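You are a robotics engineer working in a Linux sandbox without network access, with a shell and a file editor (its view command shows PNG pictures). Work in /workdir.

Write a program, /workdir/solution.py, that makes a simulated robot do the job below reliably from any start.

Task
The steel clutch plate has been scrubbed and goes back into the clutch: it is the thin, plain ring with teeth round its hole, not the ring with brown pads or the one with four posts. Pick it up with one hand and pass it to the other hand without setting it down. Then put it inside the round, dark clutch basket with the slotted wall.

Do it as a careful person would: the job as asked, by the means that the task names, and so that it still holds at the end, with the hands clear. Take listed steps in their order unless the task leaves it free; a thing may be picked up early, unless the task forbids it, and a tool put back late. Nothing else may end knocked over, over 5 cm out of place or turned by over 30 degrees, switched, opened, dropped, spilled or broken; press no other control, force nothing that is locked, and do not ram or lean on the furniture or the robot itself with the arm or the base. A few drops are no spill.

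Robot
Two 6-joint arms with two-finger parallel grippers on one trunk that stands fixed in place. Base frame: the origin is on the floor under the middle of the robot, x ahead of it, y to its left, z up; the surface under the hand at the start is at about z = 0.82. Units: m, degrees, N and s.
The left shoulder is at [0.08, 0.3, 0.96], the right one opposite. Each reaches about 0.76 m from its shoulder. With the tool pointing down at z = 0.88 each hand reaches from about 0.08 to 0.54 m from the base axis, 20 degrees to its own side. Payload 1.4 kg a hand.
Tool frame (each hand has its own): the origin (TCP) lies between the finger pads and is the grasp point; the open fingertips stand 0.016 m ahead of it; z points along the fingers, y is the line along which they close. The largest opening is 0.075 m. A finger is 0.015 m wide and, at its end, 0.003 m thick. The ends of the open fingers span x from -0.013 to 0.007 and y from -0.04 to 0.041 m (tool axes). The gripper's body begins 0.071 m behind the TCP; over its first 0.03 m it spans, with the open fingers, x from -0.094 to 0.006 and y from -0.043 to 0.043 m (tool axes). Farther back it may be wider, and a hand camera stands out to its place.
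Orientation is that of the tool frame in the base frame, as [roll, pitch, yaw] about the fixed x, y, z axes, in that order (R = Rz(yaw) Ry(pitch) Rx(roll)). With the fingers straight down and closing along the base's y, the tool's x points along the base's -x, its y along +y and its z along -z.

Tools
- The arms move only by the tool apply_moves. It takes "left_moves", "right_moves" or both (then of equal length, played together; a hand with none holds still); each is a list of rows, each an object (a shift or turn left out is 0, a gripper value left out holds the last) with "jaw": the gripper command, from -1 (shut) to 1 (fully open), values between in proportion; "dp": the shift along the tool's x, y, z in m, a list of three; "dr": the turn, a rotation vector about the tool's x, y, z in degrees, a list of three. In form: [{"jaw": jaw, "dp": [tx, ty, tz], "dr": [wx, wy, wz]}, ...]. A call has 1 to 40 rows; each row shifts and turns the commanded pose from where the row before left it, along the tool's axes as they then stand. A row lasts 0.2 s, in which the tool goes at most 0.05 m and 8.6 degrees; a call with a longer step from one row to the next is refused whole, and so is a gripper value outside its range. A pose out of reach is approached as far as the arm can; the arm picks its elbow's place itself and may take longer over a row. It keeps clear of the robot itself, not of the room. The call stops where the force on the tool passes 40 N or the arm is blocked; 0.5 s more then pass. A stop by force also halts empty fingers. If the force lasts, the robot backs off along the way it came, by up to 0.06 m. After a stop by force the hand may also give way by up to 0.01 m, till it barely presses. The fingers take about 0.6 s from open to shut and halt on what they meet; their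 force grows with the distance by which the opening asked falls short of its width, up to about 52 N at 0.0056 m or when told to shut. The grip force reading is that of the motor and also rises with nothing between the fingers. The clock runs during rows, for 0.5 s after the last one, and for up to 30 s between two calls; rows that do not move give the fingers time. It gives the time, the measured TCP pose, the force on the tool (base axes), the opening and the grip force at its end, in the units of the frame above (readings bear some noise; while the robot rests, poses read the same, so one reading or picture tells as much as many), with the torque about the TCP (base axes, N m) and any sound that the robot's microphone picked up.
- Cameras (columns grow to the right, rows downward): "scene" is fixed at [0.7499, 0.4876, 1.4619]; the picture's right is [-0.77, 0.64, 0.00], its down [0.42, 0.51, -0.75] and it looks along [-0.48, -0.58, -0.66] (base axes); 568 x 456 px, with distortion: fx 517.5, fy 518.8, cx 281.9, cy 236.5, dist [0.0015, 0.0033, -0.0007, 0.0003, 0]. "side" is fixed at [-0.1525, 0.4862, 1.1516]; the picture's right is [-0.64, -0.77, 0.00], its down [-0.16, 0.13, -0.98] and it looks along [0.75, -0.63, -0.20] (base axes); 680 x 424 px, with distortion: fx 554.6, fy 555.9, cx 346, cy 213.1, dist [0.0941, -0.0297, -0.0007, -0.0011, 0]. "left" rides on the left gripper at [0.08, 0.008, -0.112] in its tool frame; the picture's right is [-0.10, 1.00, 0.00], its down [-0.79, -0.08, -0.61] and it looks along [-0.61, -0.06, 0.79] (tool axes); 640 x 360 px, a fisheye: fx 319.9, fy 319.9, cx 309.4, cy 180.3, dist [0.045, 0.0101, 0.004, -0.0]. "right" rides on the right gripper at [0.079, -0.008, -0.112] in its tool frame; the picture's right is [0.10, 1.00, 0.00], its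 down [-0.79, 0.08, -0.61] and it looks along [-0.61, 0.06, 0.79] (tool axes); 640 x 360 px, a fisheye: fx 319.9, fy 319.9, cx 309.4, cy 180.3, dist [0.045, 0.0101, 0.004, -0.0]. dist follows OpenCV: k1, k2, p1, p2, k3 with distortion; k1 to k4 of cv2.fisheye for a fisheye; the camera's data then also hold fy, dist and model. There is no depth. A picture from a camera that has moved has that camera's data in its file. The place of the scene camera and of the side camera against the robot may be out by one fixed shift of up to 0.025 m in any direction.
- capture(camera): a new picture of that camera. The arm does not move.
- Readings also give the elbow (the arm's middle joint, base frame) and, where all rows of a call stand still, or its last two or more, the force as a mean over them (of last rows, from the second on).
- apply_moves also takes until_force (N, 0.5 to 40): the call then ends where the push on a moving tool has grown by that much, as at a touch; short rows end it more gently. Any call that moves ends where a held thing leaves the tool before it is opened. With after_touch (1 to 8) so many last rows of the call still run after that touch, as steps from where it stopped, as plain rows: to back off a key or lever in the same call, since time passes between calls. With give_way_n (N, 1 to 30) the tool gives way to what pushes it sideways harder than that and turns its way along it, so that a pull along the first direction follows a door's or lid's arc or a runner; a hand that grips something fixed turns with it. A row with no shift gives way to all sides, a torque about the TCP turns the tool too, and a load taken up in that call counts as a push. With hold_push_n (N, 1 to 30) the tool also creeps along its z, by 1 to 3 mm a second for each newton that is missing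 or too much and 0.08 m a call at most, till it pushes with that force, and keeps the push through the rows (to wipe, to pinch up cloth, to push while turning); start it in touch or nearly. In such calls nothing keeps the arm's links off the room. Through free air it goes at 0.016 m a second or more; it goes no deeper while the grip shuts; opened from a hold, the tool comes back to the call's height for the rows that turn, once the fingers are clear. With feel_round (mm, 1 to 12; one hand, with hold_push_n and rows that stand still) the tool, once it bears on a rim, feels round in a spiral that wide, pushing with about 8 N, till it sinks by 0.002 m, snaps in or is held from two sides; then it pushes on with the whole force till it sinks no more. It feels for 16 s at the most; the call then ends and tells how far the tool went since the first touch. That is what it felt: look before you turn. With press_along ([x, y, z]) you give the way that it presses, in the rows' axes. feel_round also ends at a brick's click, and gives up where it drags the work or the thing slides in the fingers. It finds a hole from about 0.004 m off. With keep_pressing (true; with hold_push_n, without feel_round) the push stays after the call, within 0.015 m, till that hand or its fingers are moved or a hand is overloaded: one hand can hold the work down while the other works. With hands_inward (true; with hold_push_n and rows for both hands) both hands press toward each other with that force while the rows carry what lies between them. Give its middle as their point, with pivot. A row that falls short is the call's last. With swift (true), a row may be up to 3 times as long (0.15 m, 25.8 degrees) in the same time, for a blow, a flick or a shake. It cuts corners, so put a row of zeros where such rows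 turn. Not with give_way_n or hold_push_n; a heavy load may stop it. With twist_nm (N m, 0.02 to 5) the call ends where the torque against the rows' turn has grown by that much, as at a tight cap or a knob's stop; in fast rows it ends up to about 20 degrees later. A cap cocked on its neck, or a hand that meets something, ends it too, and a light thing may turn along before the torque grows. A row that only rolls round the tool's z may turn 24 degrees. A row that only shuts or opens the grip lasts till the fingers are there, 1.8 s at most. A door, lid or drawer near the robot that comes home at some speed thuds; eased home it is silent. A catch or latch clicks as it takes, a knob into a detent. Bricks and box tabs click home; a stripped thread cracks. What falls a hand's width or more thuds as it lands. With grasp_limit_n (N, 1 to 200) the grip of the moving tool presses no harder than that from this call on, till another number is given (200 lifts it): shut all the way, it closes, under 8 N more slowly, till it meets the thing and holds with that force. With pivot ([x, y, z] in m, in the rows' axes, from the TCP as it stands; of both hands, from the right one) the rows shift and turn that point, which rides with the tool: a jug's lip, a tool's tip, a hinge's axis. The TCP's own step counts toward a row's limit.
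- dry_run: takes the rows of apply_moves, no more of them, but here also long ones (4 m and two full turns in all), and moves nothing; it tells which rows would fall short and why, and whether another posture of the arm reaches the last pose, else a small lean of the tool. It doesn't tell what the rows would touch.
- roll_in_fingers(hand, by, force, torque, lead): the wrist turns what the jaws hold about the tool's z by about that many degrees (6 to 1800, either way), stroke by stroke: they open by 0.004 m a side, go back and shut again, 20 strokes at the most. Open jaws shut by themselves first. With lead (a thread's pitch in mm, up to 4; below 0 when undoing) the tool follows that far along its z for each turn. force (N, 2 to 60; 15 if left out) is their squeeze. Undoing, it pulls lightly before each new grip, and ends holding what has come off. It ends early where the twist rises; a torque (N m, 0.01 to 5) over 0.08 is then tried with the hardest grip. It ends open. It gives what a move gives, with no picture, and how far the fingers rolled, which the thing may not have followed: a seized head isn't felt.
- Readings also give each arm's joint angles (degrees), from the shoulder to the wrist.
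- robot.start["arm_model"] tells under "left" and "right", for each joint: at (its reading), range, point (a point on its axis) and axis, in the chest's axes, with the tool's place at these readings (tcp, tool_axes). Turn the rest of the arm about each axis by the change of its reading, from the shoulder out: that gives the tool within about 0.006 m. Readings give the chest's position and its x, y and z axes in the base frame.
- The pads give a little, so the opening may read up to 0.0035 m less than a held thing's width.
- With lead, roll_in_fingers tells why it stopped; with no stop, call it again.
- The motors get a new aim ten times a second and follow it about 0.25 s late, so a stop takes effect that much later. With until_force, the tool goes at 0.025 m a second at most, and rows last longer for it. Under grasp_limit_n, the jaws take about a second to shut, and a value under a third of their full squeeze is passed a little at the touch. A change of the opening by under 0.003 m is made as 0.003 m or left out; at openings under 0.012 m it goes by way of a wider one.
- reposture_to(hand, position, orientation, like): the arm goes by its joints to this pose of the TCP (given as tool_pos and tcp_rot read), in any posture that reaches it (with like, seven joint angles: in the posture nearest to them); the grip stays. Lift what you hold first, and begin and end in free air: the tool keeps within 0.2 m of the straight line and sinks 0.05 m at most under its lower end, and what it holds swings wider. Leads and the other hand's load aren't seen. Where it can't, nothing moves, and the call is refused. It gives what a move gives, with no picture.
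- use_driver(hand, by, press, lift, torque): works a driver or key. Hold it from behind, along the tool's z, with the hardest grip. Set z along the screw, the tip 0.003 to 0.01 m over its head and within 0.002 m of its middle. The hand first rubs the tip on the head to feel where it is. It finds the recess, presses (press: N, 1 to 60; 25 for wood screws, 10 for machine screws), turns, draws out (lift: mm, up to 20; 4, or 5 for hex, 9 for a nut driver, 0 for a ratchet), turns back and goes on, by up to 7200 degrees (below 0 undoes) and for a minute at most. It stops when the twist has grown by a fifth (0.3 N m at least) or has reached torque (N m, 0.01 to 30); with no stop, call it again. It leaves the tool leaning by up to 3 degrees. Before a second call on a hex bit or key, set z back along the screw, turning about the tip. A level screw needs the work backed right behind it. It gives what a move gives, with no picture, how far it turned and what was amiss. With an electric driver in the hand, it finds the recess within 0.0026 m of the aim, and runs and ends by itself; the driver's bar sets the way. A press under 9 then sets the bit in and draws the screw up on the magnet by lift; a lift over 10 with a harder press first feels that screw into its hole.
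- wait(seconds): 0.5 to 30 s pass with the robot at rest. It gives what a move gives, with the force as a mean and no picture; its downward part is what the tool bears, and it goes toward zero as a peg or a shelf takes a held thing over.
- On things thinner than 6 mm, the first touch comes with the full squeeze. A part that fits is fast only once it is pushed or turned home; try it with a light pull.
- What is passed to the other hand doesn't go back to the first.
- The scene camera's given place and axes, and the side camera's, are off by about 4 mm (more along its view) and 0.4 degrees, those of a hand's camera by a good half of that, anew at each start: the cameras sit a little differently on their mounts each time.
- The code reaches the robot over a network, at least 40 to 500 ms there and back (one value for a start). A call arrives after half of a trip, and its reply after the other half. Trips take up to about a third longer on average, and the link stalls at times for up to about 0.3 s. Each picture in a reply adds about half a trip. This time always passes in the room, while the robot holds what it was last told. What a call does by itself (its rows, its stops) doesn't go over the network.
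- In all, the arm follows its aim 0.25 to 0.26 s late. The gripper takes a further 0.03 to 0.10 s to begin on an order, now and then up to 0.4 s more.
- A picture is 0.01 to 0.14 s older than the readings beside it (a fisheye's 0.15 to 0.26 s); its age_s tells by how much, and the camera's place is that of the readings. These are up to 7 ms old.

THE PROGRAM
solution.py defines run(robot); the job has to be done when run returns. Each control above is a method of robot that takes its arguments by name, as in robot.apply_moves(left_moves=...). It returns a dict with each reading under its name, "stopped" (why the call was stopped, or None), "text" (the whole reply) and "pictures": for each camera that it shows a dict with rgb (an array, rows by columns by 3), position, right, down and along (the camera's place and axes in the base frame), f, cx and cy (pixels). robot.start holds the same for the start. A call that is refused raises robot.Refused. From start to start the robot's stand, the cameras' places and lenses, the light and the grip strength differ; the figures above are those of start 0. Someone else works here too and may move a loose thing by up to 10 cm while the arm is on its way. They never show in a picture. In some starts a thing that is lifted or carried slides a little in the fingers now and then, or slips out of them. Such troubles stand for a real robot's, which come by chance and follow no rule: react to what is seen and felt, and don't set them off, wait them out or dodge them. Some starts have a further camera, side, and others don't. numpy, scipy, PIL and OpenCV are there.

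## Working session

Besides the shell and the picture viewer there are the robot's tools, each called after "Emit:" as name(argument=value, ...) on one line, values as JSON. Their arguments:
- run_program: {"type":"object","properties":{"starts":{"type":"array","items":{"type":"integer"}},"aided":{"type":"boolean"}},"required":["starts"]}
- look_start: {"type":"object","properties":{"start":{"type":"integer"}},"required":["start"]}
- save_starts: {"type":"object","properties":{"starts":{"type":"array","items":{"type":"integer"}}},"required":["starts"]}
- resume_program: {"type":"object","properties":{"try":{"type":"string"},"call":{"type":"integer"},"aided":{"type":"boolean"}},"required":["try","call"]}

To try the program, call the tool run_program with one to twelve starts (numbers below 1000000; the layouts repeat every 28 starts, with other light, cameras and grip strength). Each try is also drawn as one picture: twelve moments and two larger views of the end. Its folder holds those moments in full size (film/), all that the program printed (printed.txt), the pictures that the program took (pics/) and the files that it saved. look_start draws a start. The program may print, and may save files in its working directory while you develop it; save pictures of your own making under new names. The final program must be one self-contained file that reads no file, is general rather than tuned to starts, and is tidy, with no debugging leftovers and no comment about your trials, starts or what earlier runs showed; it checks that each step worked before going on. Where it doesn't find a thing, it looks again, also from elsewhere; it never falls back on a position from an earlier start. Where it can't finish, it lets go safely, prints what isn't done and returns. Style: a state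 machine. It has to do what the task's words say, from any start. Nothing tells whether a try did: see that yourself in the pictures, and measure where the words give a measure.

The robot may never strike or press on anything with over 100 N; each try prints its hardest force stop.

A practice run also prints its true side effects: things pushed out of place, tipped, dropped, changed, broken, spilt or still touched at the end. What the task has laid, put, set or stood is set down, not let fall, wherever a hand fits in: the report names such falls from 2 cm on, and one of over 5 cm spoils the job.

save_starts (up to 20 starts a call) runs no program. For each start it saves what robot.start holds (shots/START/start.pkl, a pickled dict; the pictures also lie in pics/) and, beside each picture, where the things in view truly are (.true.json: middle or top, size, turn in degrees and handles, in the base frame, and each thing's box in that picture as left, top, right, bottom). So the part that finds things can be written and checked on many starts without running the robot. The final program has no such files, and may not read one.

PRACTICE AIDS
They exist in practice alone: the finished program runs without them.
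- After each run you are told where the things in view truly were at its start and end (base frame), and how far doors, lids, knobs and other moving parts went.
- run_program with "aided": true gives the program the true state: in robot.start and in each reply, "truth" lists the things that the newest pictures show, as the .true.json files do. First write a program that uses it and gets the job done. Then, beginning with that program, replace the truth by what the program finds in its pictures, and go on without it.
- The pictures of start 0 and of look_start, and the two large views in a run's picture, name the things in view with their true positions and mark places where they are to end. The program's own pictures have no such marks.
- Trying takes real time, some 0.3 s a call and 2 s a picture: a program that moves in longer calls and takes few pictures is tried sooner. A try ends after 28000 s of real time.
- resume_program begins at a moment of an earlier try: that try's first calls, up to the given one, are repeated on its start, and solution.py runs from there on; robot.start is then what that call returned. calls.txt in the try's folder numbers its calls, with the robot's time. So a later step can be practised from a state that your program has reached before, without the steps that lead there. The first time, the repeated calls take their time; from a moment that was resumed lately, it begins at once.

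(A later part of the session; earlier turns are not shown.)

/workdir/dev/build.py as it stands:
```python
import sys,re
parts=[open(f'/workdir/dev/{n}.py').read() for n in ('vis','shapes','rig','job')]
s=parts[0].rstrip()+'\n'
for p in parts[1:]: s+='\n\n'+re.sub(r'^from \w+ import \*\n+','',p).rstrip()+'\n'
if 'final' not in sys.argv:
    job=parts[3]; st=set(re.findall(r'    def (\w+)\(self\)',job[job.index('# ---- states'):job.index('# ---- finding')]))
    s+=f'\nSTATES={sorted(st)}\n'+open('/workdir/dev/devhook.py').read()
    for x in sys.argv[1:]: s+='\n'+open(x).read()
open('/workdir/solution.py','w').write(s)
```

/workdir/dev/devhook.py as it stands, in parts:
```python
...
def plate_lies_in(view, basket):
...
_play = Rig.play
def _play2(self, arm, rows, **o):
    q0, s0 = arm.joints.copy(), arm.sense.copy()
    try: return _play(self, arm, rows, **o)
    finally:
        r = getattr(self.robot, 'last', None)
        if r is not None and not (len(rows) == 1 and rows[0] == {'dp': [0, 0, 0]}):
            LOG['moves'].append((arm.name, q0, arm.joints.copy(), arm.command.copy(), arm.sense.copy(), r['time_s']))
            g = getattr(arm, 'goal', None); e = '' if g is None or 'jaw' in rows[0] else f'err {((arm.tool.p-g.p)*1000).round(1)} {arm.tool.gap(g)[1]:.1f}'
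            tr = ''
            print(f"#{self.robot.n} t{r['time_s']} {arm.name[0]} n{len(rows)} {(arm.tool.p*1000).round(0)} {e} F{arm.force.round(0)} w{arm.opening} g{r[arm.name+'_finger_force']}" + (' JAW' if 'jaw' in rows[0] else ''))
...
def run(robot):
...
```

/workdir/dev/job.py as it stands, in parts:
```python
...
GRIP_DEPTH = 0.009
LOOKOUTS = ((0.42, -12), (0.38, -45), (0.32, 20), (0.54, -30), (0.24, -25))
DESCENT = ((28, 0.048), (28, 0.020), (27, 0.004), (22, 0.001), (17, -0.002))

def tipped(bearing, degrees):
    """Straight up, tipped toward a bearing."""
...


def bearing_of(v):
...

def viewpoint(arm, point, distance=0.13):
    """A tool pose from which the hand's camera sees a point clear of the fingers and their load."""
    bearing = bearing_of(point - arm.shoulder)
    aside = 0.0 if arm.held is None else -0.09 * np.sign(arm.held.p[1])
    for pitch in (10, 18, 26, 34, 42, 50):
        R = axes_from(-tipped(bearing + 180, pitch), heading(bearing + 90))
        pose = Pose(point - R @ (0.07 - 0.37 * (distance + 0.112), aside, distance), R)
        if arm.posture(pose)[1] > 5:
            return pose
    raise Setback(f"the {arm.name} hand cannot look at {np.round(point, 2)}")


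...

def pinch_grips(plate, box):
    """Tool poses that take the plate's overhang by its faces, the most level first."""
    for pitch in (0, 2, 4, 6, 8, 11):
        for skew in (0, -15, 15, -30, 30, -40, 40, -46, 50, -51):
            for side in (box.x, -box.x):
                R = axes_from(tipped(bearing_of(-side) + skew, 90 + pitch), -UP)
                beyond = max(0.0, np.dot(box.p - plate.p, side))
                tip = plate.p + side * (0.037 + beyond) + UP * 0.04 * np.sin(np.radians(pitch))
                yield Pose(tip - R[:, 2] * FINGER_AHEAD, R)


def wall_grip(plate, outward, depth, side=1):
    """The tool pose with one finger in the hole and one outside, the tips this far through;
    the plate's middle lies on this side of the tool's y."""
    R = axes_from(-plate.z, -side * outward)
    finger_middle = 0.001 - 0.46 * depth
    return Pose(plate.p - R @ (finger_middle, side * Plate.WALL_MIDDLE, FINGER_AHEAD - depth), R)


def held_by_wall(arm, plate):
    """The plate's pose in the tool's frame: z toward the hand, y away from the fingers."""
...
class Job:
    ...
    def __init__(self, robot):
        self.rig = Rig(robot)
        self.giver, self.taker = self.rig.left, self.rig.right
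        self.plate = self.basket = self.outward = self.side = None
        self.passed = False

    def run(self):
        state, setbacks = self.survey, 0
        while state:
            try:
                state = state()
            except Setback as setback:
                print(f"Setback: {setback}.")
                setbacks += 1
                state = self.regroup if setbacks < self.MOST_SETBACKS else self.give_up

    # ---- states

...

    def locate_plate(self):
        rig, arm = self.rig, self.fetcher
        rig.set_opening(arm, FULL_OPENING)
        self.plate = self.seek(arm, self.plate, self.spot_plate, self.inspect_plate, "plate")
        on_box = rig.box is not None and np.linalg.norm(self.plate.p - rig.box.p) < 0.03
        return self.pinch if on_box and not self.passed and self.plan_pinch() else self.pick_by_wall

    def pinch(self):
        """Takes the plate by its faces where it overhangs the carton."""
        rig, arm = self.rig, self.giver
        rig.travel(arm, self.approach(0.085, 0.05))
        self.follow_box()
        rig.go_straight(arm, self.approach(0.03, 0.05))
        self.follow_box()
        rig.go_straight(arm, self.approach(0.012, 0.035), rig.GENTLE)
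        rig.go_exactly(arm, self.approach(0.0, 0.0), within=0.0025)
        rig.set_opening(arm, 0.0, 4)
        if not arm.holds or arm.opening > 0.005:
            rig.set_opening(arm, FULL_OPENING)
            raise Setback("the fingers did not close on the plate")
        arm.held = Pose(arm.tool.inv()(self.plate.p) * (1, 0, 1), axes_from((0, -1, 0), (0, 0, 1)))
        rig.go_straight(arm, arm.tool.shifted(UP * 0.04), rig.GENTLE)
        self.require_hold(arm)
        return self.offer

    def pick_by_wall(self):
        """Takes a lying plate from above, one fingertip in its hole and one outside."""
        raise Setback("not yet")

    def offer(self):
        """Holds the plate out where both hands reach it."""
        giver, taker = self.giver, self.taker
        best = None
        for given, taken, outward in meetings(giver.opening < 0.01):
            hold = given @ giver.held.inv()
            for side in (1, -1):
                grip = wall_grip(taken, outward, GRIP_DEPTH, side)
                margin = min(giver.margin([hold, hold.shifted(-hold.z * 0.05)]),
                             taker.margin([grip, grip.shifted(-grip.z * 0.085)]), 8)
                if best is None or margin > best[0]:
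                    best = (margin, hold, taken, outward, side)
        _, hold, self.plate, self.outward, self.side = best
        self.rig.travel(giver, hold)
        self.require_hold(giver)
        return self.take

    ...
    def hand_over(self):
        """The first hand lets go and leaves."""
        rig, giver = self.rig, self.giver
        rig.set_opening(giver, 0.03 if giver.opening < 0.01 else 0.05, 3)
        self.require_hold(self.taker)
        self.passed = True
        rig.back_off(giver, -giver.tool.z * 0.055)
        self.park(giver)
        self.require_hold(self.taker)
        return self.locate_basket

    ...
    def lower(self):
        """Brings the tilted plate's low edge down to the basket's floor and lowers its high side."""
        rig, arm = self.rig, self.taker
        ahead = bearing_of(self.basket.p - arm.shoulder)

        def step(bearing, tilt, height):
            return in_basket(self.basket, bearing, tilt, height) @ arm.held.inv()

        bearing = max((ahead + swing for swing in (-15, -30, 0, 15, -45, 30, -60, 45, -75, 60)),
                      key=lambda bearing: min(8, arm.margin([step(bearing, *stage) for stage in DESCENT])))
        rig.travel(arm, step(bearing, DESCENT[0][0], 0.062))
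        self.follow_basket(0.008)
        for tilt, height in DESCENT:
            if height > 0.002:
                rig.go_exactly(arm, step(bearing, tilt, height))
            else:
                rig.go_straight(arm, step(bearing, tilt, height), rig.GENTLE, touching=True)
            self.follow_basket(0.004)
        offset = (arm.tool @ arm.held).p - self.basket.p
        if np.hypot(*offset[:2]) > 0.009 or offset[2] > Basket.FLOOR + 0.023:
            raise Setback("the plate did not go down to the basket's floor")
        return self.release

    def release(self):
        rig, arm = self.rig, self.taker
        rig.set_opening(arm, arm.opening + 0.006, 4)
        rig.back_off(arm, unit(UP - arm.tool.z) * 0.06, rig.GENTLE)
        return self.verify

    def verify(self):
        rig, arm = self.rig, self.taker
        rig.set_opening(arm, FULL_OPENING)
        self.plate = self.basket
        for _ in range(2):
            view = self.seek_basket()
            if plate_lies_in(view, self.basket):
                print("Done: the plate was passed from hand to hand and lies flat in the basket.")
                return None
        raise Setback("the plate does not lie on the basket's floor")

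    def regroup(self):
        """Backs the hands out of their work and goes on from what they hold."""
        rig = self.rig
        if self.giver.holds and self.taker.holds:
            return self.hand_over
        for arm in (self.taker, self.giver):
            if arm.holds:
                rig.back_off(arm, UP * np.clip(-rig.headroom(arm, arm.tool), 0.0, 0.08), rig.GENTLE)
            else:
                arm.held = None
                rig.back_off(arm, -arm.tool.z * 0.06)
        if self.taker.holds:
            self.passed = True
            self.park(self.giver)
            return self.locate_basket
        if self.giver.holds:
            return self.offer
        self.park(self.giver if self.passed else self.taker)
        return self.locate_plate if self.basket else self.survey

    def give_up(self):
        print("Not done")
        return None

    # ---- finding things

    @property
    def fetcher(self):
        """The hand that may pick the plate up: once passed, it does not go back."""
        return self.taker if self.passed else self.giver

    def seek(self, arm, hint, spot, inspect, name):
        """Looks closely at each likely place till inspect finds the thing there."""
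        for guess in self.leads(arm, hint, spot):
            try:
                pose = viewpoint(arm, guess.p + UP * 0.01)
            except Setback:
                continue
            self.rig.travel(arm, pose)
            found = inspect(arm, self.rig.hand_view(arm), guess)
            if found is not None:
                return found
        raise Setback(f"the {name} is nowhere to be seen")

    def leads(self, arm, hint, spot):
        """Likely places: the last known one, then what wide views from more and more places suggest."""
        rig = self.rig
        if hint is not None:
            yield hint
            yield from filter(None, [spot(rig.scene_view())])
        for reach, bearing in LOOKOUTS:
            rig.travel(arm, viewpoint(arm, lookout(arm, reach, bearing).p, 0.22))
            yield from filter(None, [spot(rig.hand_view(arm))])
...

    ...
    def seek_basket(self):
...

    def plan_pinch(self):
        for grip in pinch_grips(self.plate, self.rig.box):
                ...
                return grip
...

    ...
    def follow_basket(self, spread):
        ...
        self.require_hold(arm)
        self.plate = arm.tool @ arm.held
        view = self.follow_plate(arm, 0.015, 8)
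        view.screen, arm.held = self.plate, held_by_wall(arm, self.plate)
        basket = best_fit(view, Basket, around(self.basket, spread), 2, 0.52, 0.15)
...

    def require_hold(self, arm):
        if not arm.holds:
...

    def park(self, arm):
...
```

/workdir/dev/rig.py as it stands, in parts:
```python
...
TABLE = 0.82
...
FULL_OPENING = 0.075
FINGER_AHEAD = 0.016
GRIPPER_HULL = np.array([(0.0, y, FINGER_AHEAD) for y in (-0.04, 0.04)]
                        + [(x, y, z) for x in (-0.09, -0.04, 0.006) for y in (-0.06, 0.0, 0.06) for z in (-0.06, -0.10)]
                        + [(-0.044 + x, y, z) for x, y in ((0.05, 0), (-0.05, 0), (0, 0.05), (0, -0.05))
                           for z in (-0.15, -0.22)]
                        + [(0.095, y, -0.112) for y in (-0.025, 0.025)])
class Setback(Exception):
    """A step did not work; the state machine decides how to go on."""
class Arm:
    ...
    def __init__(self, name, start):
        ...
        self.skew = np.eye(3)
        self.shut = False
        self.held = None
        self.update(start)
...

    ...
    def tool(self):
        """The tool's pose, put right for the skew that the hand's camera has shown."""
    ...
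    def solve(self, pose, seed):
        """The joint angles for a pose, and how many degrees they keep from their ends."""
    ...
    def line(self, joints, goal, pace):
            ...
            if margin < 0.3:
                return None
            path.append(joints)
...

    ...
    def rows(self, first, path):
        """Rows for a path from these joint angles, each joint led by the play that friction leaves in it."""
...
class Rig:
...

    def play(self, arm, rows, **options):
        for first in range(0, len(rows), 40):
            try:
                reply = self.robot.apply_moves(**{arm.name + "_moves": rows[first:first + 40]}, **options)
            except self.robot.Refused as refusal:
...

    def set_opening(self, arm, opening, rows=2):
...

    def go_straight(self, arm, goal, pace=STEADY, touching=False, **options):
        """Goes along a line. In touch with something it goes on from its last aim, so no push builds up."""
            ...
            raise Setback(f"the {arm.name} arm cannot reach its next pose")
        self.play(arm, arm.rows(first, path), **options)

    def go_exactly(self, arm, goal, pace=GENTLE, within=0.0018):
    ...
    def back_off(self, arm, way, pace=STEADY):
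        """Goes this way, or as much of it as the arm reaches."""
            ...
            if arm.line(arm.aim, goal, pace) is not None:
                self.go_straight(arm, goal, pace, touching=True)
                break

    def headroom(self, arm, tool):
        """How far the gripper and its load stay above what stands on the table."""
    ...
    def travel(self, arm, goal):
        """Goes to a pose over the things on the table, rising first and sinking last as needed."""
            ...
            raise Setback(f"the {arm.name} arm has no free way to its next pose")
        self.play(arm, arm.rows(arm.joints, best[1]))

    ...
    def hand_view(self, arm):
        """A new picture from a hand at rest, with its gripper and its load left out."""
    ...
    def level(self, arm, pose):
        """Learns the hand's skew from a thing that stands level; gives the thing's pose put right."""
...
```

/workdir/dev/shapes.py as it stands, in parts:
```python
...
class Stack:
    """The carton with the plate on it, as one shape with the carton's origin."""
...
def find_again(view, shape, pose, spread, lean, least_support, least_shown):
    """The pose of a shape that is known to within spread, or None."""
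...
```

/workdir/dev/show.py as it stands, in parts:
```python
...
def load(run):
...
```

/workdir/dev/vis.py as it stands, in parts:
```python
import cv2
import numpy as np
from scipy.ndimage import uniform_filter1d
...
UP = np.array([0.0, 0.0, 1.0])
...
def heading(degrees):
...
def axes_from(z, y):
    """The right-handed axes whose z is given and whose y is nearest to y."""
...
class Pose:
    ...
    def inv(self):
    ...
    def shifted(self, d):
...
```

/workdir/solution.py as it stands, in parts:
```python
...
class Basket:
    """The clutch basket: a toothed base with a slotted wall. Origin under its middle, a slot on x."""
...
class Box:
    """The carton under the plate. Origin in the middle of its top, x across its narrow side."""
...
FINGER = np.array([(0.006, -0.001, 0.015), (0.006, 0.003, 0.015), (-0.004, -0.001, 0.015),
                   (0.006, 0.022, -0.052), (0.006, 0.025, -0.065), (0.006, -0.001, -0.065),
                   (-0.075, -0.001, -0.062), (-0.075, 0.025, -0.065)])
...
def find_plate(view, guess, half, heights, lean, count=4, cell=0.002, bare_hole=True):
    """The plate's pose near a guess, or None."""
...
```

```bash
cd /workdir/dev; python3 - <<'E'
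s=open('rig.py').read()
s=s.replace("        self.shut = False\n","        self.shut = self.engaged = False\n")
s=s.replace('''        self.play(arm, arm.rows(first, path), **options)
''','''        arm.engaged = True
        self.play(arm, arm.rows(first, path))
''').replace("touching=False, **options):","touching=False):")
s=s.replace('''                self.go_straight(arm, goal, pace, touching=True)
                break
''','''                self.go_straight(arm, goal, pace, touching=True)
                break
        arm.engaged = False
''')
s=s.replace("def play(self, arm, rows, **options):","def play(self, arm, rows):").replace("40]}, **options)","40]})")
s=s.replace('''        self.play(arm, arm.rows(arm.joints, best[1]))''','''        arm.engaged = False
        self.play(arm, arm.rows(arm.joints, best[1]))''')
open('rig.py','w').write(s)

s=open('job.py').read()
def swap(a,b,new):
    global s
    i=s.index(a);j=s.index(b,i)
    s=s[:i]+new+s[j:]
swap("def pinch_grips(","def wall_grip(",'''def pinch_grip(plate, box, side, skew, pitch):
    """The tool pose that takes the plate by its faces where it overhangs a long side of the carton."""
    outward = side * box.x
    R = axes_from(tipped(bearing_of(-outward) + skew, 90 + pitch), -UP)
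    beyond = max(0.0, np.dot(box.p - plate.p, outward))
    tip = plate.p + outward * (0.037 + beyond) + UP * 0.04 * np.sin(np.radians(pitch))
    return Pose(tip - R[:, 2] * FINGER_AHEAD, R)


''')
swap("    def run(self):","    # ---- states",'''    def run(self):
        state, setbacks = self.survey, 0
        while state:
            try:
                state = state()
            except Setback as setback:
                print(f"Setback: {setback}.")
                setbacks += 1
                state = self.regroup if setbacks < self.MOST_SETBACKS else self.give_up

''')
swap("    def locate_plate(self):","    def offer(self):",'''    def locate_plate(self):
        rig, arm = self.rig, self.fetcher
        rig.set_opening(arm, FULL_OPENING)
        self.plate = self.seek(arm, self.plate, self.spot_plate, self.inspect_plate, "plate")
        on_box = rig.box is not None and np.linalg.norm(self.plate.p - rig.box.p) < 0.04
        self.way_in = self.plan_pinch() if on_box and not self.passed else None
        return self.pinch if self.way_in else self.pick_by_wall

    def pinch(self):
        """Takes the plate by its faces where it overhangs the carton."""
        rig, arm = self.rig, self.giver
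        first = self.approach(0.085, 0.05)
        rig.travel(arm, first @ Pose((first.inv()(self.plate.p)[0] + 0.027, 0, 0)))
        self.follow_box(0.024)
        rig.go_straight(arm, self.approach(0.03, 0.05))
        self.follow_box(0.006)
        rig.go_straight(arm, self.approach(0.012, 0.035), rig.GENTLE)
        rig.go_exactly(arm, self.approach(0.0, 0.0), within=0.0025)
        rig.set_opening(arm, 0.0, 4)
        if not arm.holds or arm.opening > 0.005:
            rig.set_opening(arm, FULL_OPENING)
            raise Setback("the fingers did not close on the plate")
        arm.held = Pose(arm.tool.inv()(self.plate.p) * (1, 0, 1), axes_from((0, -1, 0), (0, 0, 1)))
        self.resting = arm.tool @ arm.held
        rig.back_off(arm, UP * 0.04, rig.GENTLE)
        self.require_hold(arm)
        return self.offer

    def pick_by_wall(self):
        """Takes a lying plate from above, one fingertip in its hole and one outside."""
        rig, arm = self.rig, self.fetcher
        outward, side = self.plan_wall_pick(arm)

        def grip(standoff):
            return wall_grip(self.plate, outward, 0.002, side).shifted(self.plate.z * standoff)

        rig.set_opening(arm, 0.05)
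        rig.travel(arm, grip(0.07) @ Pose((0.015, 0, 0)))
        self.follow_plate(arm, 0.03, 6)
        rig.go_straight(arm, grip(0.025))
        self.follow_plate(arm, 0.012, 3)
        rig.go_exactly(arm, grip(0.009))
        self.follow_plate(arm, 0.008, 2)
        rig.go_straight(arm, grip(-0.006), rig.GENTLE)
        self.close_on_wall(arm)
        self.resting = arm.tool @ arm.held
        rig.back_off(arm, UP * 0.06, rig.GENTLE)
        self.follow_load(arm)
        return self.locate_basket if self.passed else self.offer

''')
s=s.replace('''        rig.set_opening(arm, 0.0, 4)
        if not 0.026 < arm.opening < 0.042:
            rig.set_opening(arm, 0.054)
            raise Setback("the second hand did not close on the plate's wall")
        arm.held = held_by_wall(arm, self.plate)
        return self.hand_over
''','''        self.close_on_wall(arm)
        return self.hand_over
''')
s=s.replace('''        self.passed = True
        rig.back_off(giver''','''        self.passed = True
        self.resting = Pose((*self.plate.p[:2], TABLE + GRIP_DEPTH), axes_from(UP, heading(110)))
        rig.back_off(giver''')
swap("    def verify(self):","    # ---- finding things",'''    def verify(self):
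        """Looks whether the plate lies on the basket's floor."""
        self.rig.set_opening(self.taker, FULL_OPENING)
        for _ in range(2):
            view = self.seek_basket()
            if plate_lies_in(view, self.basket):
                print("Done: the plate was passed from hand to hand and lies flat in the basket.")
                return None
        return self.locate_plate

    def regroup(self):
        """Backs the hands out of their work and goes on from what they hold."""
        rig = self.rig
        if self.giver.holds and self.taker.holds:
            return self.hand_over
        for arm in (self.taker, self.giver):
            if arm.held is not None and not arm.holds:
                self.plate = Pose((*(arm.tool @ arm.held).p[:2], TABLE))
                arm.held = None
            if arm.engaged:
                rig.back_off(arm, (UP if arm.holds else -arm.tool.z) * 0.06)
        if self.giver.holds:
            return self.offer
        if self.basket is None:
            return self.survey
        self.passed |= self.taker.holds
        self.park(self.giver if self.passed else self.taker)
        if self.taker.holds:
            return self.locate_basket
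        return self.verify if self.passed else self.locate_plate

    def give_up(self):
        """Puts down what a hand holds, clears the hands and tells what is left to do."""
        rig = self.rig
        for arm in (self.giver, self.taker):
            with suppress(Setback):
                if arm.holds and not (arm is self.giver and self.taker.holds):
                    goal = self.resting @ arm.held.inv()
                    rig.travel(arm, goal.shifted(UP * 0.04))
                    rig.go_straight(arm, goal.shifted(-UP * 0.005), rig.GENTLE)
                if arm.shut:
                    rig.set_opening(arm, arm.opening + 0.02)
                if arm.engaged:
                    rig.back_off(arm, -arm.tool.z * 0.06)
        left_to_do = "put in the basket" if self.passed else "passed to the other hand or put in the basket"
        print(f"Not done: the plate has not been {left_to_do}.")
        return None

''')
swap("    def seek(self","    def leads(",'''    def seek(self, arm, hint, spot, inspect, name):
        """Looks closely at each likely place till inspect finds the thing there."""
        for guess in self.leads(arm, hint, spot):
            poses = (viewpoint(arm, guess.p + UP * 0.01, distance) for distance in (0.13, 0.17, 0.21))
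            pose = next((pose for pose in poses if pose and self.rig.headroom(arm, pose) > -0.01), None)
            if pose is not None:
                self.rig.travel(arm, pose)
                found = inspect(arm, self.rig.hand_view(arm), guess)
                if found is not None:
                    return found
        raise Setback(f"the {name} is nowhere to be seen")

''')
s=s.replace('''    raise Setback(f"the {arm.name} hand cannot look at {np.round(point, 2)}")''','''    return None''')
s=s.replace("sees a point clear of the fingers and their load.","sees a point clear of the fingers and their load, or None.")
swap("    def plan_pinch(self):","    def require_hold(",'''    def pinch_reach(self, way_in, pitch):
        """The pinch's pose if the arm reaches it and the way to it, else None."""
        grip = pinch_grip(self.plate, self.rig.box, *way_in, pitch)
        joints, margin = self.giver.solve(grip, (-10, 35, 135, -75, 40, 90))
        before = grip.shifted(UP * 0.012 - grip.z * 0.035)
        return grip if margin > 2 and self.giver.solve(before, joints)[1] > 2 else None

    def plan_pinch(self):
        """The carton's side and the skew at which the fingers can come in most level."""
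        plans = [(pitch + 0.03 * abs(skew) + 3 * (skew > 0), pitch, (side, skew))
                 for pitch in (0, 2, 4, 6) for skew in (0, -15, -30, -40, -46, 15, 30) for side in (1, -1)]
        return next((way_in for _, pitch, way_in in sorted(plans) if self.pinch_reach(way_in, pitch)), None)

    def approach(self, above, behind):
        for pitch in range(0, 14):
            grip = self.pinch_reach(self.way_in, pitch)
            if grip is not None:
                return grip.shifted(UP * above - grip.z * behind)
        raise Setback("the plate's overhang is out of reach")

    def plan_wall_pick(self, arm):
        """The side of the ring to grip and the hand's way round: within reach, high, and clear of things."""
        best, best_merit = None, -np.inf
        for outward in heading(np.arange(0.0, 360.0, 20.0)):
            for side in (1, -1):
                grip = wall_grip(self.plate, outward, 0.002, side)
                margin = arm.margin([grip, grip.shifted(-grip.z * 0.07)])
                merit = 0.002 * min(margin, 12) + min(self.clearance(grip), 0.04) + grip.p[2]
                if margin > 2 and merit > best_merit:
                    best, best_merit = (outward, side), merit
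        if best is None:
            raise Setback(f"the plate lies out of the {arm.name} hand's reach")
        return best

    def clearance(self, tool):
        """How far the open gripper stays from the carton and the basket."""
        fingers = np.vstack([(FINGER + (0, 0.025, 0)) * (1, side, 1) for side in (-1, 1)])
        points = tool(np.vstack([fingers, (fingers + fingers[2]) / 2, GRIPPER_HULL]))
        local = self.basket.inv()(points)
        gaps = np.maximum(np.hypot(local[:, 0], local[:, 1]) - Basket.OUTER, local[:, 2] - Basket.HEIGHT)
        if self.rig.box is not None:
            local = self.rig.box.inv()(points) + UP * Box.HALF[2]
            gaps = np.minimum(gaps, (np.abs(local) - Box.HALF).max(1))
        return gaps.min()

    def follow_box(self, spread):
        rig, arm = self.rig, self.giver
        stack = Stack(rig.box, self.plate)
        box = find_again(rig.hand_view(arm), stack, rig.box, spread, 5, 0.58, 0.3)
        if box is None:
            rig.box = None
            raise Setback("the carton is not where it was")
        rig.box = rig.level(arm, box)
        self.plate = rig.box @ stack.plate

    def follow_plate(self, arm, spread, lean):
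        view = self.rig.hand_view(arm)
        heights = np.linspace(-0.7, 0.7, 5) * spread
        plate = find_plate(view, self.plate, (spread, spread), heights, lean, bare_hole=False)
        if plate is None:
            raise Setback("the plate is not where it should be")
        self.plate = view.screen = plate
        return view

    def follow_load(self, arm):
        """Sees how the plate now sits in a grip on its wall."""
        self.require_hold(arm)
        self.plate = arm.tool @ arm.held
        view = self.follow_plate(arm, 0.015, 8)
        arm.held = held_by_wall(arm, self.plate)
        return view

    def follow_basket(self, spread):
        basket = find_again(self.follow_load(self.taker), Basket, self.basket, spread, 2, 0.52, 0.15)
        if basket is None:
            raise Setback("the basket is not where it was")
        self.basket = self.rig.level(self.taker, basket)

    def close_on_wall(self, arm):
        self.rig.set_opening(arm, 0.0, 4)
        if not 0.025 < arm.opening < 0.042:
            self.rig.set_opening(arm, 0.05)
            raise Setback(f"the {arm.name} hand did not close on the plate's wall")
        arm.held = held_by_wall(arm, self.plate)

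''')
s=s.replace("self.follow_basket(0.008)","self.follow_basket(0.012)").replace("self.follow_basket(0.004)","self.follow_basket(0.006)")
s=s.replace("self.plate = self.basket = self.outward = self.side = None","self.plate = self.basket = self.resting = None\n        self.way_in = self.outward = self.side = self.basket_view = None")
s=s.replace("(22, 0.001), (17, -0.002))","(22, 0.001), (16, -0.002))")
s=s.replace('''        rig.set_opening(arm, arm.opening + 0.006, 4)
''','''        self.plate = arm.tool @ arm.held
        rig.set_opening(arm, arm.opening + 0.006, 4)
''')
open('job.py','w').write(s)
s=open('vis.py').read()
s=s.replace("import cv2\n","from contextlib import suppress\n\nimport cv2\n",1)
open('vis.py','w').write(s)
s=open('devhook.py').read()
s=s.replace("def _play2(self, arm, rows, **o):","def _play2(self, arm, rows):").replace("_play(self, arm, rows, **o)","_play(self, arm, rows)")
open('devhook.py','w').write(s)
E
python3 build.py; python3 -c "
import ast;ast.parse(open('/workdir/solution.py').read())"
```

```text
(no output)
```

Emit:
run_program(starts=[3,4,5,6,7,8,9,10])

```text
start 3: the program ran to its end; ended at 103 s after 66 calls; force stops 0; side effects: none; picture: runs/009_start3/film.png
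truly, at the start (base frame, m): steel clutch plate middle [0.52, 0.2, 0.931], turned 0.0 degrees; clutch basket top [0.48, -0.15, 0.825], turned 0.0 degrees; brake cable box middle [0.52, 0.2, 0.875], turned 90.0 degrees; clutch basket middle [0.48, -0.15, 0.84], turned 0.0 degrees; friction disc middle [0.578, 0.341, 0.828], turned 26.0 degrees; friction disc middle [0.578, 0.343, 0.825], turned 13.0 degrees; friction disc middle [0.578, 0.345, 0.822], turned 0.0 degrees; wash tray middle [0.618, -0.255, 0.847], turned 90.0 degrees; right workbench drawer middle [0.521, -0.277, 0.678], slid to 0.0 (shut 0.0, open 0.545); left workbench drawer middle [0.521, 0.418, 0.678], slid to 0.0 (shut 0.0, open 0.545); green nylon brush middle [0.598, -0.082, 0.83], turned 0.0 degrees; sprocket cover middle [0.611, -0.543, 0.834], turned 88.0 degrees; yellow wire brush middle [0.593, -0.039, 0.83], turned -8.0 degrees; red rag middle [0.628, 0.57, 0.823], its own corners [[0.532, 0.436, 0.821], [0.75, 0.47, 0.821], [0.721, 0.704, 0.821], [0.498, 0.673, 0.821]], 99% lying open; clutch hub middle [0.718, 0.07, 0.837], turned 0.0 degrees; oil dish middle [0.778, -0.07, 0.838], turned 0.0 degrees
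truly, at the end (base frame, m): steel clutch plate middle [0.479, -0.15, 0.826], turned 52.0 degrees; clutch basket top [0.48, -0.15, 0.825], turned 0.0 degrees; clutch basket middle [0.48, -0.15, 0.84], turned 0.0 degrees; green nylon brush middle [0.598, -0.082, 0.83], turned 0.0 degrees; wash tray middle [0.618, -0.255, 0.847], turned 90.0 degrees; yellow wire brush middle [0.593, -0.039, 0.83], turned -8.0 degrees; brake cable box middle [0.52, 0.2, 0.875], turned 90.0 degrees; friction disc middle [0.578, 0.341, 0.828], turned 26.0 degrees; friction disc middle [0.578, 0.343, 0.825], turned 13.0 degrees; right workbench drawer middle [0.521, -0.277, 0.678], slid to 0.0 (shut 0.0, open 0.545); friction disc middle [0.578, 0.345, 0.822], turned 0.0 degrees; oil dish middle [0.778, -0.07, 0.838], turned 0.0 degrees; clutch hub middle [0.718, 0.07, 0.837], turned 0.0 degrees; left workbench drawer middle [0.521, 0.418, 0.678], slid to 0.0 (shut 0.0, open 0.545); sprocket cover middle [0.611, -0.543, 0.834], turned 88.0 degrees; red rag middle [0.628, 0.57, 0.823], its own corners [[0.532, 0.436, 0.821], [0.75, 0.47, 0.821], [0.721, 0.704, 0.821], [0.498, 0.673, 0.821]], 99% lying open
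truly, parts that move: right workbench drawer slides from 0 (shut) to 545 (open) mm: 0 at the start, 0 to 0 on the way, 0 at the end; left workbench drawer slides from 0 (shut) to 545 (open) mm: 0 at the start, 0 to 0 on the way, 0 at the end
survey locate_plate pinch offer take hand_over locate_basket lower release verify [Done: the plate was passed from hand to hand and lies flat in the basket.]

start 4: the program ran to its end; ended at 154 s after 85 calls; force stops 0; side effects: none; picture: runs/009_start4/film.png
truly, at the start (base frame, m): steel clutch plate middle [0.57, 0.2, 0.931], turned 0.0 degrees; clutch basket top [0.53, -0.15, 0.825], turned 0.0 degrees; brake cable box middle [0.57, 0.2, 0.875], turned 90.0 degrees; clutch basket middle [0.53, -0.15, 0.84], turned 0.0 degrees; friction disc middle [0.628, 0.341, 0.828], turned 26.0 degrees; friction disc middle [0.628, 0.343, 0.825], turned 13.0 degrees; friction disc middle [0.628, 0.345, 0.822], turned 0.0 degrees; wash tray middle [0.668, -0.255, 0.847], turned 90.0 degrees; green nylon brush middle [0.648, -0.082, 0.83], turned 0.0 degrees; sprocket cover middle [0.661, -0.543, 0.834], turned 88.0 degrees; yellow wire brush middle [0.643, -0.039, 0.83], turned -8.0 degrees; red rag middle [0.678, 0.57, 0.823], its own corners [[0.582, 0.436, 0.821], [0.8, 0.47, 0.821], [0.771, 0.704, 0.821], [0.548, 0.673, 0.821]], 99% lying open; clutch hub middle [0.768, 0.07, 0.837], turned 0.0 degrees
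truly, at the end (base frame, m): steel clutch plate middle [0.53, -0.15, 0.826], turned 62.0 degrees; clutch basket top [0.531, -0.149, 0.825], turned 0.0 degrees; clutch basket middle [0.531, -0.149, 0.84], turned 0.0 degrees; green nylon brush middle [0.649, -0.082, 0.83], turned 0.0 degrees; yellow wire brush middle [0.643, -0.039, 0.83], turned -8.0 degrees; wash tray middle [0.67, -0.256, 0.847], turned 89.0 degrees; oil dish middle [0.828, -0.07, 0.838], turned 0.0 degrees; brake cable box middle [0.57, 0.2, 0.875], turned 90.0 degrees; clutch hub middle [0.768, 0.07, 0.837], turned 0.0 degrees; friction disc middle [0.628, 0.341, 0.828], turned 26.0 degrees; friction disc middle [0.628, 0.343, 0.825], turned 13.0 degrees; friction disc middle [0.628, 0.345, 0.822], turned 0.0 degrees; purple-label oil bottle middle [0.928, -0.19, 0.919], turned -90.0 degrees; clutch spring middle [0.911, 0.003, 0.835], turned 0.0 degrees; clutch spring middle [0.903, 0.037, 0.835], turned 0.0 degrees; red cap middle [0.928, -0.19, 1.01], turned -90.0 degrees
survey locate_plate pinch offer take hand_over locate_basket lower release verify [Setback: the right arm has no free way to its next pose.] regroup verify [Setback: the right arm has no free way to its next pose.] regroup verify [Setback: the right arm has no free way to its next pose.] regroup verify [Setback: the right arm has no free way to its next pose.] regroup verify [Setback: the right arm has no free way to its next pose.] regroup verify [Setback: the right arm has no free way to its next pose.] regroup verify [Setback: the right arm has no free way to its next pose.] regroup verify [Setback: the right arm has no free way to its next pose.] regroup verify [Setback: the right arm has no free way to its next pose.] regroup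 verify [Setback: the right arm has no free way to its next pose.] regroup verify [Setback: the right arm has no free way to its next pose.] regroup verify [Setback: the right arm has no free way to its next pose.] give_up [Not done: the plate has not been put in the basket.]

start 5: the program ran to its end; ended at 110 s after 65 calls; force stops 0; side effects: none; picture: runs/009_start5/film.png
truly, at the start (base frame, m): steel clutch plate middle [0.52, 0.25, 0.931], turned 0.0 degrees; clutch basket top [0.48, -0.1, 0.825], turned 0.0 degrees; clutch basket middle [0.48, -0.1, 0.84], turned 0.0 degrees; brake cable box middle [0.52, 0.25, 0.875], turned 90.0 degrees; wash tray middle [0.618, -0.205, 0.847], turned 90.0 degrees; sprocket cover middle [0.611, -0.493, 0.834], turned 88.0 degrees; friction disc middle [0.578, 0.391, 0.828], turned 26.0 degrees; friction disc middle [0.578, 0.393, 0.825], turned 13.0 degrees; friction disc middle [0.578, 0.395, 0.822], turned 0.0 degrees; green nylon brush middle [0.598, -0.032, 0.83], turned 0.0 degrees; yellow wire brush middle [0.593, 0.011, 0.83], turned -8.0 degrees
truly, at the end (base frame, m): steel clutch plate middle [0.482, -0.1, 0.826], turned 50.0 degrees; clutch basket top [0.482, -0.099, 0.825], turned -1.0 degrees; clutch basket middle [0.482, -0.099, 0.84], turned -1.0 degrees; wash tray middle [0.618, -0.205, 0.847], turned 90.0 degrees; green nylon brush middle [0.6, -0.032, 0.83], turned 0.0 degrees; brake cable box middle [0.52, 0.25, 0.875], turned 90.0 degrees; yellow wire brush middle [0.593, 0.011, 0.83], turned -8.0 degrees; friction disc middle [0.578, 0.391, 0.828], turned 26.0 degrees; friction disc middle [0.578, 0.393, 0.825], turned 13.0 degrees; friction disc middle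 [0.578, 0.395, 0.822], turned 0.0 degrees; oil dish middle [0.778, -0.02, 0.838], turned 0.0 degrees; clutch hub middle [0.718, 0.12, 0.837], turned 0.0 degrees; sprocket cover middle [0.611, -0.493, 0.834], turned 88.0 degrees; red cap middle [0.878, -0.14, 1.01], turned -90.0 degrees; purple-label oil bottle middle [0.878, -0.14, 0.919], turned -90.0 degrees
survey locate_plate pinch offer take hand_over locate_basket lower release verify [Done: the plate was passed from hand to hand and lies flat in the basket.]

start 6: the program ran to its end; ended at 101 s after 71 calls; force stops 0; side effects: none; picture: runs/009_start6/film.png
truly, at the start (base frame, m): steel clutch plate middle [0.52, 0.2, 0.931], turned 0.0 degrees; clutch basket top [0.48, -0.15, 0.825], turned 0.0 degrees; brake cable box middle [0.52, 0.2, 0.875], turned 90.0 degrees; clutch basket middle [0.48, -0.15, 0.84], turned 0.0 degrees; friction disc middle [0.578, 0.341, 0.828], turned 26.0 degrees; friction disc middle [0.578, 0.343, 0.825], turned 13.0 degrees; friction disc middle [0.578, 0.345, 0.822], turned 0.0 degrees; wash tray middle [0.618, -0.255, 0.847], turned 90.0 degrees; right workbench drawer middle [0.521, -0.277, 0.678], slid to 0.0 (shut 0.0, open 0.545); green nylon brush middle [0.598, -0.082, 0.83], turned 0.0 degrees; sprocket cover middle [0.611, -0.543, 0.834], turned 88.0 degrees; yellow wire brush middle [0.593, -0.039, 0.83], turned -8.0 degrees; red rag middle [0.628, 0.57, 0.823], its own corners [[0.532, 0.436, 0.821], [0.75, 0.47, 0.821], [0.721, 0.704, 0.821], [0.498, 0.673, 0.821]], 99% lying open; clutch hub middle [0.718, 0.07, 0.837], turned 0.0 degrees; oil dish middle [0.778, -0.07, 0.838], turned 0.0 degrees; clutch bolt middle [0.839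, 0.225, 0.828], turned -12.0 degrees
truly, at the end (base frame, m): steel clutch plate middle [0.479, -0.15, 0.826], turned 63.0 degrees; clutch basket top [0.481, -0.15, 0.825], turned 0.0 degrees; clutch basket middle [0.481, -0.15, 0.84], turned 0.0 degrees; green nylon brush middle [0.598, -0.082, 0.83], turned 0.0 degrees; wash tray middle [0.618, -0.255, 0.847], turned 90.0 degrees; yellow wire brush middle [0.593, -0.039, 0.83], turned -8.0 degrees; brake cable box middle [0.52, 0.2, 0.875], turned 90.0 degrees; friction disc middle [0.578, 0.341, 0.828], turned 26.0 degrees; friction disc middle [0.578, 0.343, 0.825], turned 13.0 degrees; friction disc middle [0.578, 0.345, 0.822], turned 0.0 degrees; right workbench drawer middle [0.521, -0.277, 0.678], slid to 0.0 (shut 0.0, open 0.545); oil dish middle [0.778, -0.07, 0.838], turned 0.0 degrees; clutch hub middle [0.718, 0.07, 0.837], turned 0.0 degrees; sprocket cover middle [0.611, -0.543, 0.834], turned 88.0 degrees; red rag middle [0.628, 0.57, 0.823], its own corners [[0.532, 0.436, 0.821], [0.75, 0.47, 0.821], [0.721, 0.704, 0.821], [0.498, 0.673, 0.821]], 99% lying open; red cap middle [0.878, -0.19, 1.01], turned -90.0 degrees
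truly, parts that move: right workbench drawer slides from 0 (shut) to 545 (open) mm: 0 at the start, 0 to 0 on the way, 0 at the end
survey locate_plate pinch offer take hand_over locate_basket lower release verify [Done: the plate was passed from hand to hand and lies flat in the basket.]

start 7: the program ran to its end; ended at 111 s after 64 calls; force stops 0; side effects: none; picture: runs/009_start7/film.png
truly, at the start (base frame, m): steel clutch plate middle [0.57, 0.2, 0.931], turned 0.0 degrees; clutch basket top [0.53, -0.15, 0.825], turned 0.0 degrees; brake cable box middle [0.57, 0.2, 0.875], turned 90.0 degrees; clutch basket middle [0.53, -0.15, 0.84], turned 0.0 degrees; friction disc middle [0.628, 0.341, 0.828], turned 26.0 degrees; friction disc middle [0.628, 0.343, 0.825], turned 13.0 degrees; friction disc middle [0.628, 0.345, 0.822], turned 0.0 degrees; right workbench drawer middle [0.571, -0.277, 0.678], slid to 0.0 (shut 0.0, open 0.545); wash tray middle [0.668, -0.255, 0.847], turned 90.0 degrees; left workbench drawer middle [0.571, 0.418, 0.678], slid to 0.0 (shut 0.0, open 0.545); green nylon brush middle [0.648, -0.082, 0.83], turned 0.0 degrees; sprocket cover middle [0.661, -0.543, 0.834], turned 88.0 degrees; yellow wire brush middle [0.643, -0.039, 0.83], turned -8.0 degrees; red rag middle [0.678, 0.57, 0.823], its own corners [[0.582, 0.436, 0.821], [0.8, 0.47, 0.821], [0.771, 0.704, 0.821], [0.548, 0.673, 0.821]], 99% lying open; clutch hub middle [0.768, 0.07, 0.837], turned 0.0 degrees
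truly, at the end (base frame, m): steel clutch plate middle [0.532, -0.151, 0.826], turned 54.0 degrees; clutch basket top [0.532, -0.15, 0.825], turned 0.0 degrees; clutch basket middle [0.532, -0.15, 0.84], turned 0.0 degrees; wash tray middle [0.668, -0.255, 0.847], turned 90.0 degrees; green nylon brush middle [0.648, -0.082, 0.83], turned 0.0 degrees; yellow wire brush middle [0.643, -0.039, 0.83], turned -8.0 degrees; brake cable box middle [0.57, 0.2, 0.875], turned 90.0 degrees; right workbench drawer middle [0.571, -0.277, 0.678], slid to 0.0 (shut 0.0, open 0.545); friction disc middle [0.628, 0.341, 0.828], turned 26.0 degrees; friction disc middle [0.628, 0.343, 0.825], turned 13.0 degrees; friction disc middle [0.628, 0.345, 0.822], turned 0.0 degrees; oil dish middle [0.828, -0.07, 0.838], turned 0.0 degrees; clutch hub middle [0.768, 0.07, 0.837], turned 0.0 degrees; left workbench drawer middle [0.571, 0.418, 0.678], slid to 0.0 (shut 0.0, open 0.545); sprocket cover middle [0.661, -0.543, 0.834], turned 88.0 degrees; purple-label oil bottle middle [0.928, -0.19, 0.919], turned -90.0 degrees
truly, parts that move: right workbench drawer slides from 0 (shut) to 545 (open) mm: 0 at the start, 0 to 0 on the way, 0 at the end; left workbench drawer slides from 0 (shut) to 545 (open) mm: 0 at the start, 0 to 0 on the way, 0 at the end
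survey locate_plate pinch offer take hand_over locate_basket lower release verify [Done: the plate was passed from hand to hand and lies flat in the basket.]

start 8: the program ran to its end; ended at 117 s after 66 calls; force stops 0; side effects: none; picture: runs/009_start8/film.png
truly, at the start (base frame, m): steel clutch plate middle [0.52, 0.25, 0.931], turned 0.0 degrees; clutch basket top [0.48, -0.1, 0.825], turned 0.0 degrees; brake cable box middle [0.52, 0.25, 0.875], turned 90.0 degrees; clutch basket middle [0.48, -0.1, 0.84], turned 0.0 degrees; wash tray middle [0.618, -0.205, 0.847], turned 90.0 degrees; friction disc middle [0.578, 0.391, 0.828], turned 26.0 degrees; sprocket cover middle [0.611, -0.493, 0.834], turned 88.0 degrees; friction disc middle [0.578, 0.393, 0.825], turned 13.0 degrees; green nylon brush middle [0.598, -0.032, 0.83], turned 0.0 degrees; yellow wire brush middle [0.593, 0.011, 0.83], turned -8.0 degrees
truly, at the end (base frame, m): steel clutch plate middle [0.481, -0.099, 0.826], turned 70.0 degrees; clutch basket top [0.482, -0.099, 0.825], turned 0.0 degrees; clutch basket middle [0.482, -0.099, 0.84], turned 0.0 degrees; wash tray middle [0.618, -0.205, 0.847], turned 90.0 degrees; green nylon brush middle [0.598, -0.032, 0.83], turned 0.0 degrees; brake cable box middle [0.52, 0.25, 0.875], turned 90.0 degrees; yellow wire brush middle [0.593, 0.011, 0.83], turned -8.0 degrees; friction disc middle [0.578, 0.391, 0.828], turned 26.0 degrees; friction disc middle [0.578, 0.393, 0.825], turned 13.0 degrees; friction disc middle [0.578, 0.395, 0.822], turned 0.0 degrees; oil dish middle [0.778, -0.02, 0.838], turned 0.0 degrees; clutch hub middle [0.718, 0.12, 0.837], turned 0.0 degrees; sprocket cover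 middle [0.611, -0.493, 0.834], turned 88.0 degrees; purple-label oil bottle middle [0.878, -0.14, 0.919], turned -90.0 degrees; red cap middle [0.878, -0.14, 1.01], turned -90.0 degrees
survey locate_plate pinch offer take hand_over locate_basket lower release verify [Done: the plate was passed from hand to hand and lies flat in the basket.]

start 9: the program ran to its end; ended at 117 s after 65 calls; force stops 0; side effects: none; picture: runs/009_start9/film.png
truly, at the start (base frame, m): steel clutch plate middle [0.52, 0.2, 0.931], turned 0.0 degrees; clutch basket top [0.48, -0.15, 0.825], turned 0.0 degrees; brake cable box middle [0.52, 0.2, 0.875], turned 90.0 degrees; clutch basket middle [0.48, -0.15, 0.84], turned 0.0 degrees; friction disc middle [0.578, 0.341, 0.828], turned 26.0 degrees; friction disc middle [0.578, 0.343, 0.825], turned 13.0 degrees; friction disc middle [0.578, 0.345, 0.822], turned 0.0 degrees; wash tray middle [0.618, -0.255, 0.847], turned 90.0 degrees; green nylon brush middle [0.598, -0.082, 0.83], turned 0.0 degrees; sprocket cover middle [0.611, -0.543, 0.834], turned 88.0 degrees; yellow wire brush middle [0.593, -0.039, 0.83], turned -8.0 degrees; red rag middle [0.628, 0.57, 0.823], its own corners [[0.532, 0.436, 0.821], [0.75, 0.47, 0.821], [0.721, 0.704, 0.821], [0.498, 0.673, 0.821]], 99% lying open; clutch hub middle [0.718, 0.07, 0.837], turned 0.0 degrees; oil dish middle [0.778, -0.07, 0.838], turned 0.0 degrees; clutch bolt middle [0.839, 0.225, 0.828], turned -12.0 degrees
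truly, at the end (base frame, m): steel clutch plate middle [0.482, -0.151, 0.826], turned 56.0 degrees; clutch basket top [0.483, -0.15, 0.825], turned 0.0 degrees; clutch basket middle [0.483, -0.15, 0.84], turned 0.0 degrees; wash tray middle [0.618, -0.255, 0.847], turned 90.0 degrees; green nylon brush middle [0.598, -0.082, 0.83], turned 0.0 degrees; yellow wire brush middle [0.593, -0.039, 0.83], turned -8.0 degrees; brake cable box middle [0.52, 0.2, 0.875], turned 90.0 degrees; friction disc middle [0.578, 0.341, 0.828], turned 26.0 degrees; friction disc middle [0.578, 0.343, 0.825], turned 13.0 degrees; friction disc middle [0.578, 0.345, 0.822], turned 0.0 degrees; oil dish middle [0.778, -0.07, 0.838], turned 0.0 degrees; clutch hub middle [0.718, 0.07, 0.837], turned 0.0 degrees; sprocket cover middle [0.611, -0.543, 0.834], turned 88.0 degrees; red rag middle [0.628, 0.57, 0.823], its own corners [[0.532, 0.436, 0.821], [0.75, 0.47, 0.821], [0.721, 0.704, 0.821], [0.498, 0.673, 0.821]], 99% lying open; purple-label oil bottle middle [0.878, -0.19, 0.919], turned -90.0 degrees; red cap middle [0.878, -0.19, 1.01], turned -90.0 degrees
survey locate_plate pinch offer take hand_over locate_basket lower release verify [Done: the plate was passed from hand to hand and lies flat in the basket.]

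start 10: the program ran to its end; ended at 97 s after 62 calls; force stops 0; side effects: none; picture: runs/009_start10/film.png
truly, at the start (base frame, m): steel clutch plate middle [0.57, 0.2, 0.931], turned 0.0 degrees; clutch basket top [0.53, -0.15, 0.825], turned 0.0 degrees; brake cable box middle [0.57, 0.2, 0.875], turned 90.0 degrees; clutch basket middle [0.53, -0.15, 0.84], turned 0.0 degrees; friction disc middle [0.628, 0.341, 0.828], turned 26.0 degrees; friction disc middle [0.628, 0.343, 0.825], turned 13.0 degrees; friction disc middle [0.628, 0.345, 0.822], turned 0.0 degrees; wash tray middle [0.668, -0.255, 0.847], turned 90.0 degrees; green nylon brush middle [0.648, -0.082, 0.83], turned 0.0 degrees; sprocket cover middle [0.661, -0.543, 0.834], turned 88.0 degrees; yellow wire brush middle [0.643, -0.039, 0.83], turned -8.0 degrees; red rag middle [0.678, 0.57, 0.823], its own corners [[0.582, 0.436, 0.821], [0.8, 0.47, 0.821], [0.771, 0.704, 0.821], [0.548, 0.673, 0.821]], 99% lying open; clutch hub middle [0.768, 0.07, 0.837], turned 0.0 degrees
truly, at the end (base frame, m): steel clutch plate middle [0.529, -0.15, 0.826], turned 41.0 degrees; clutch basket top [0.53, -0.15, 0.825], turned 0.0 degrees; clutch basket middle [0.53, -0.15, 0.84], turned 0.0 degrees; green nylon brush middle [0.648, -0.082, 0.83], turned 0.0 degrees; wash tray middle [0.668, -0.255, 0.847], turned 90.0 degrees; yellow wire brush middle [0.643, -0.039, 0.83], turned -8.0 degrees; brake cable box middle [0.57, 0.2, 0.875], turned 90.0 degrees; friction disc middle [0.628, 0.341, 0.828], turned 26.0 degrees; friction disc middle [0.628, 0.343, 0.825], turned 13.0 degrees; friction disc middle [0.628, 0.345, 0.822], turned 0.0 degrees; oil dish middle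 [0.828, -0.07, 0.838], turned 0.0 degrees; clutch hub middle [0.768, 0.07, 0.837], turned 0.0 degrees; sprocket cover middle [0.661, -0.543, 0.834], turned 88.0 degrees; red cap middle [0.928, -0.19, 1.01], turned -90.0 degrees; purple-label oil bottle middle [0.928, -0.19, 0.919], turned -90.0 degrees
survey locate_plate pinch offer take hand_over locate_basket lower release verify [Done: the plate was passed from hand to hand and lies flat in the basket.]
```

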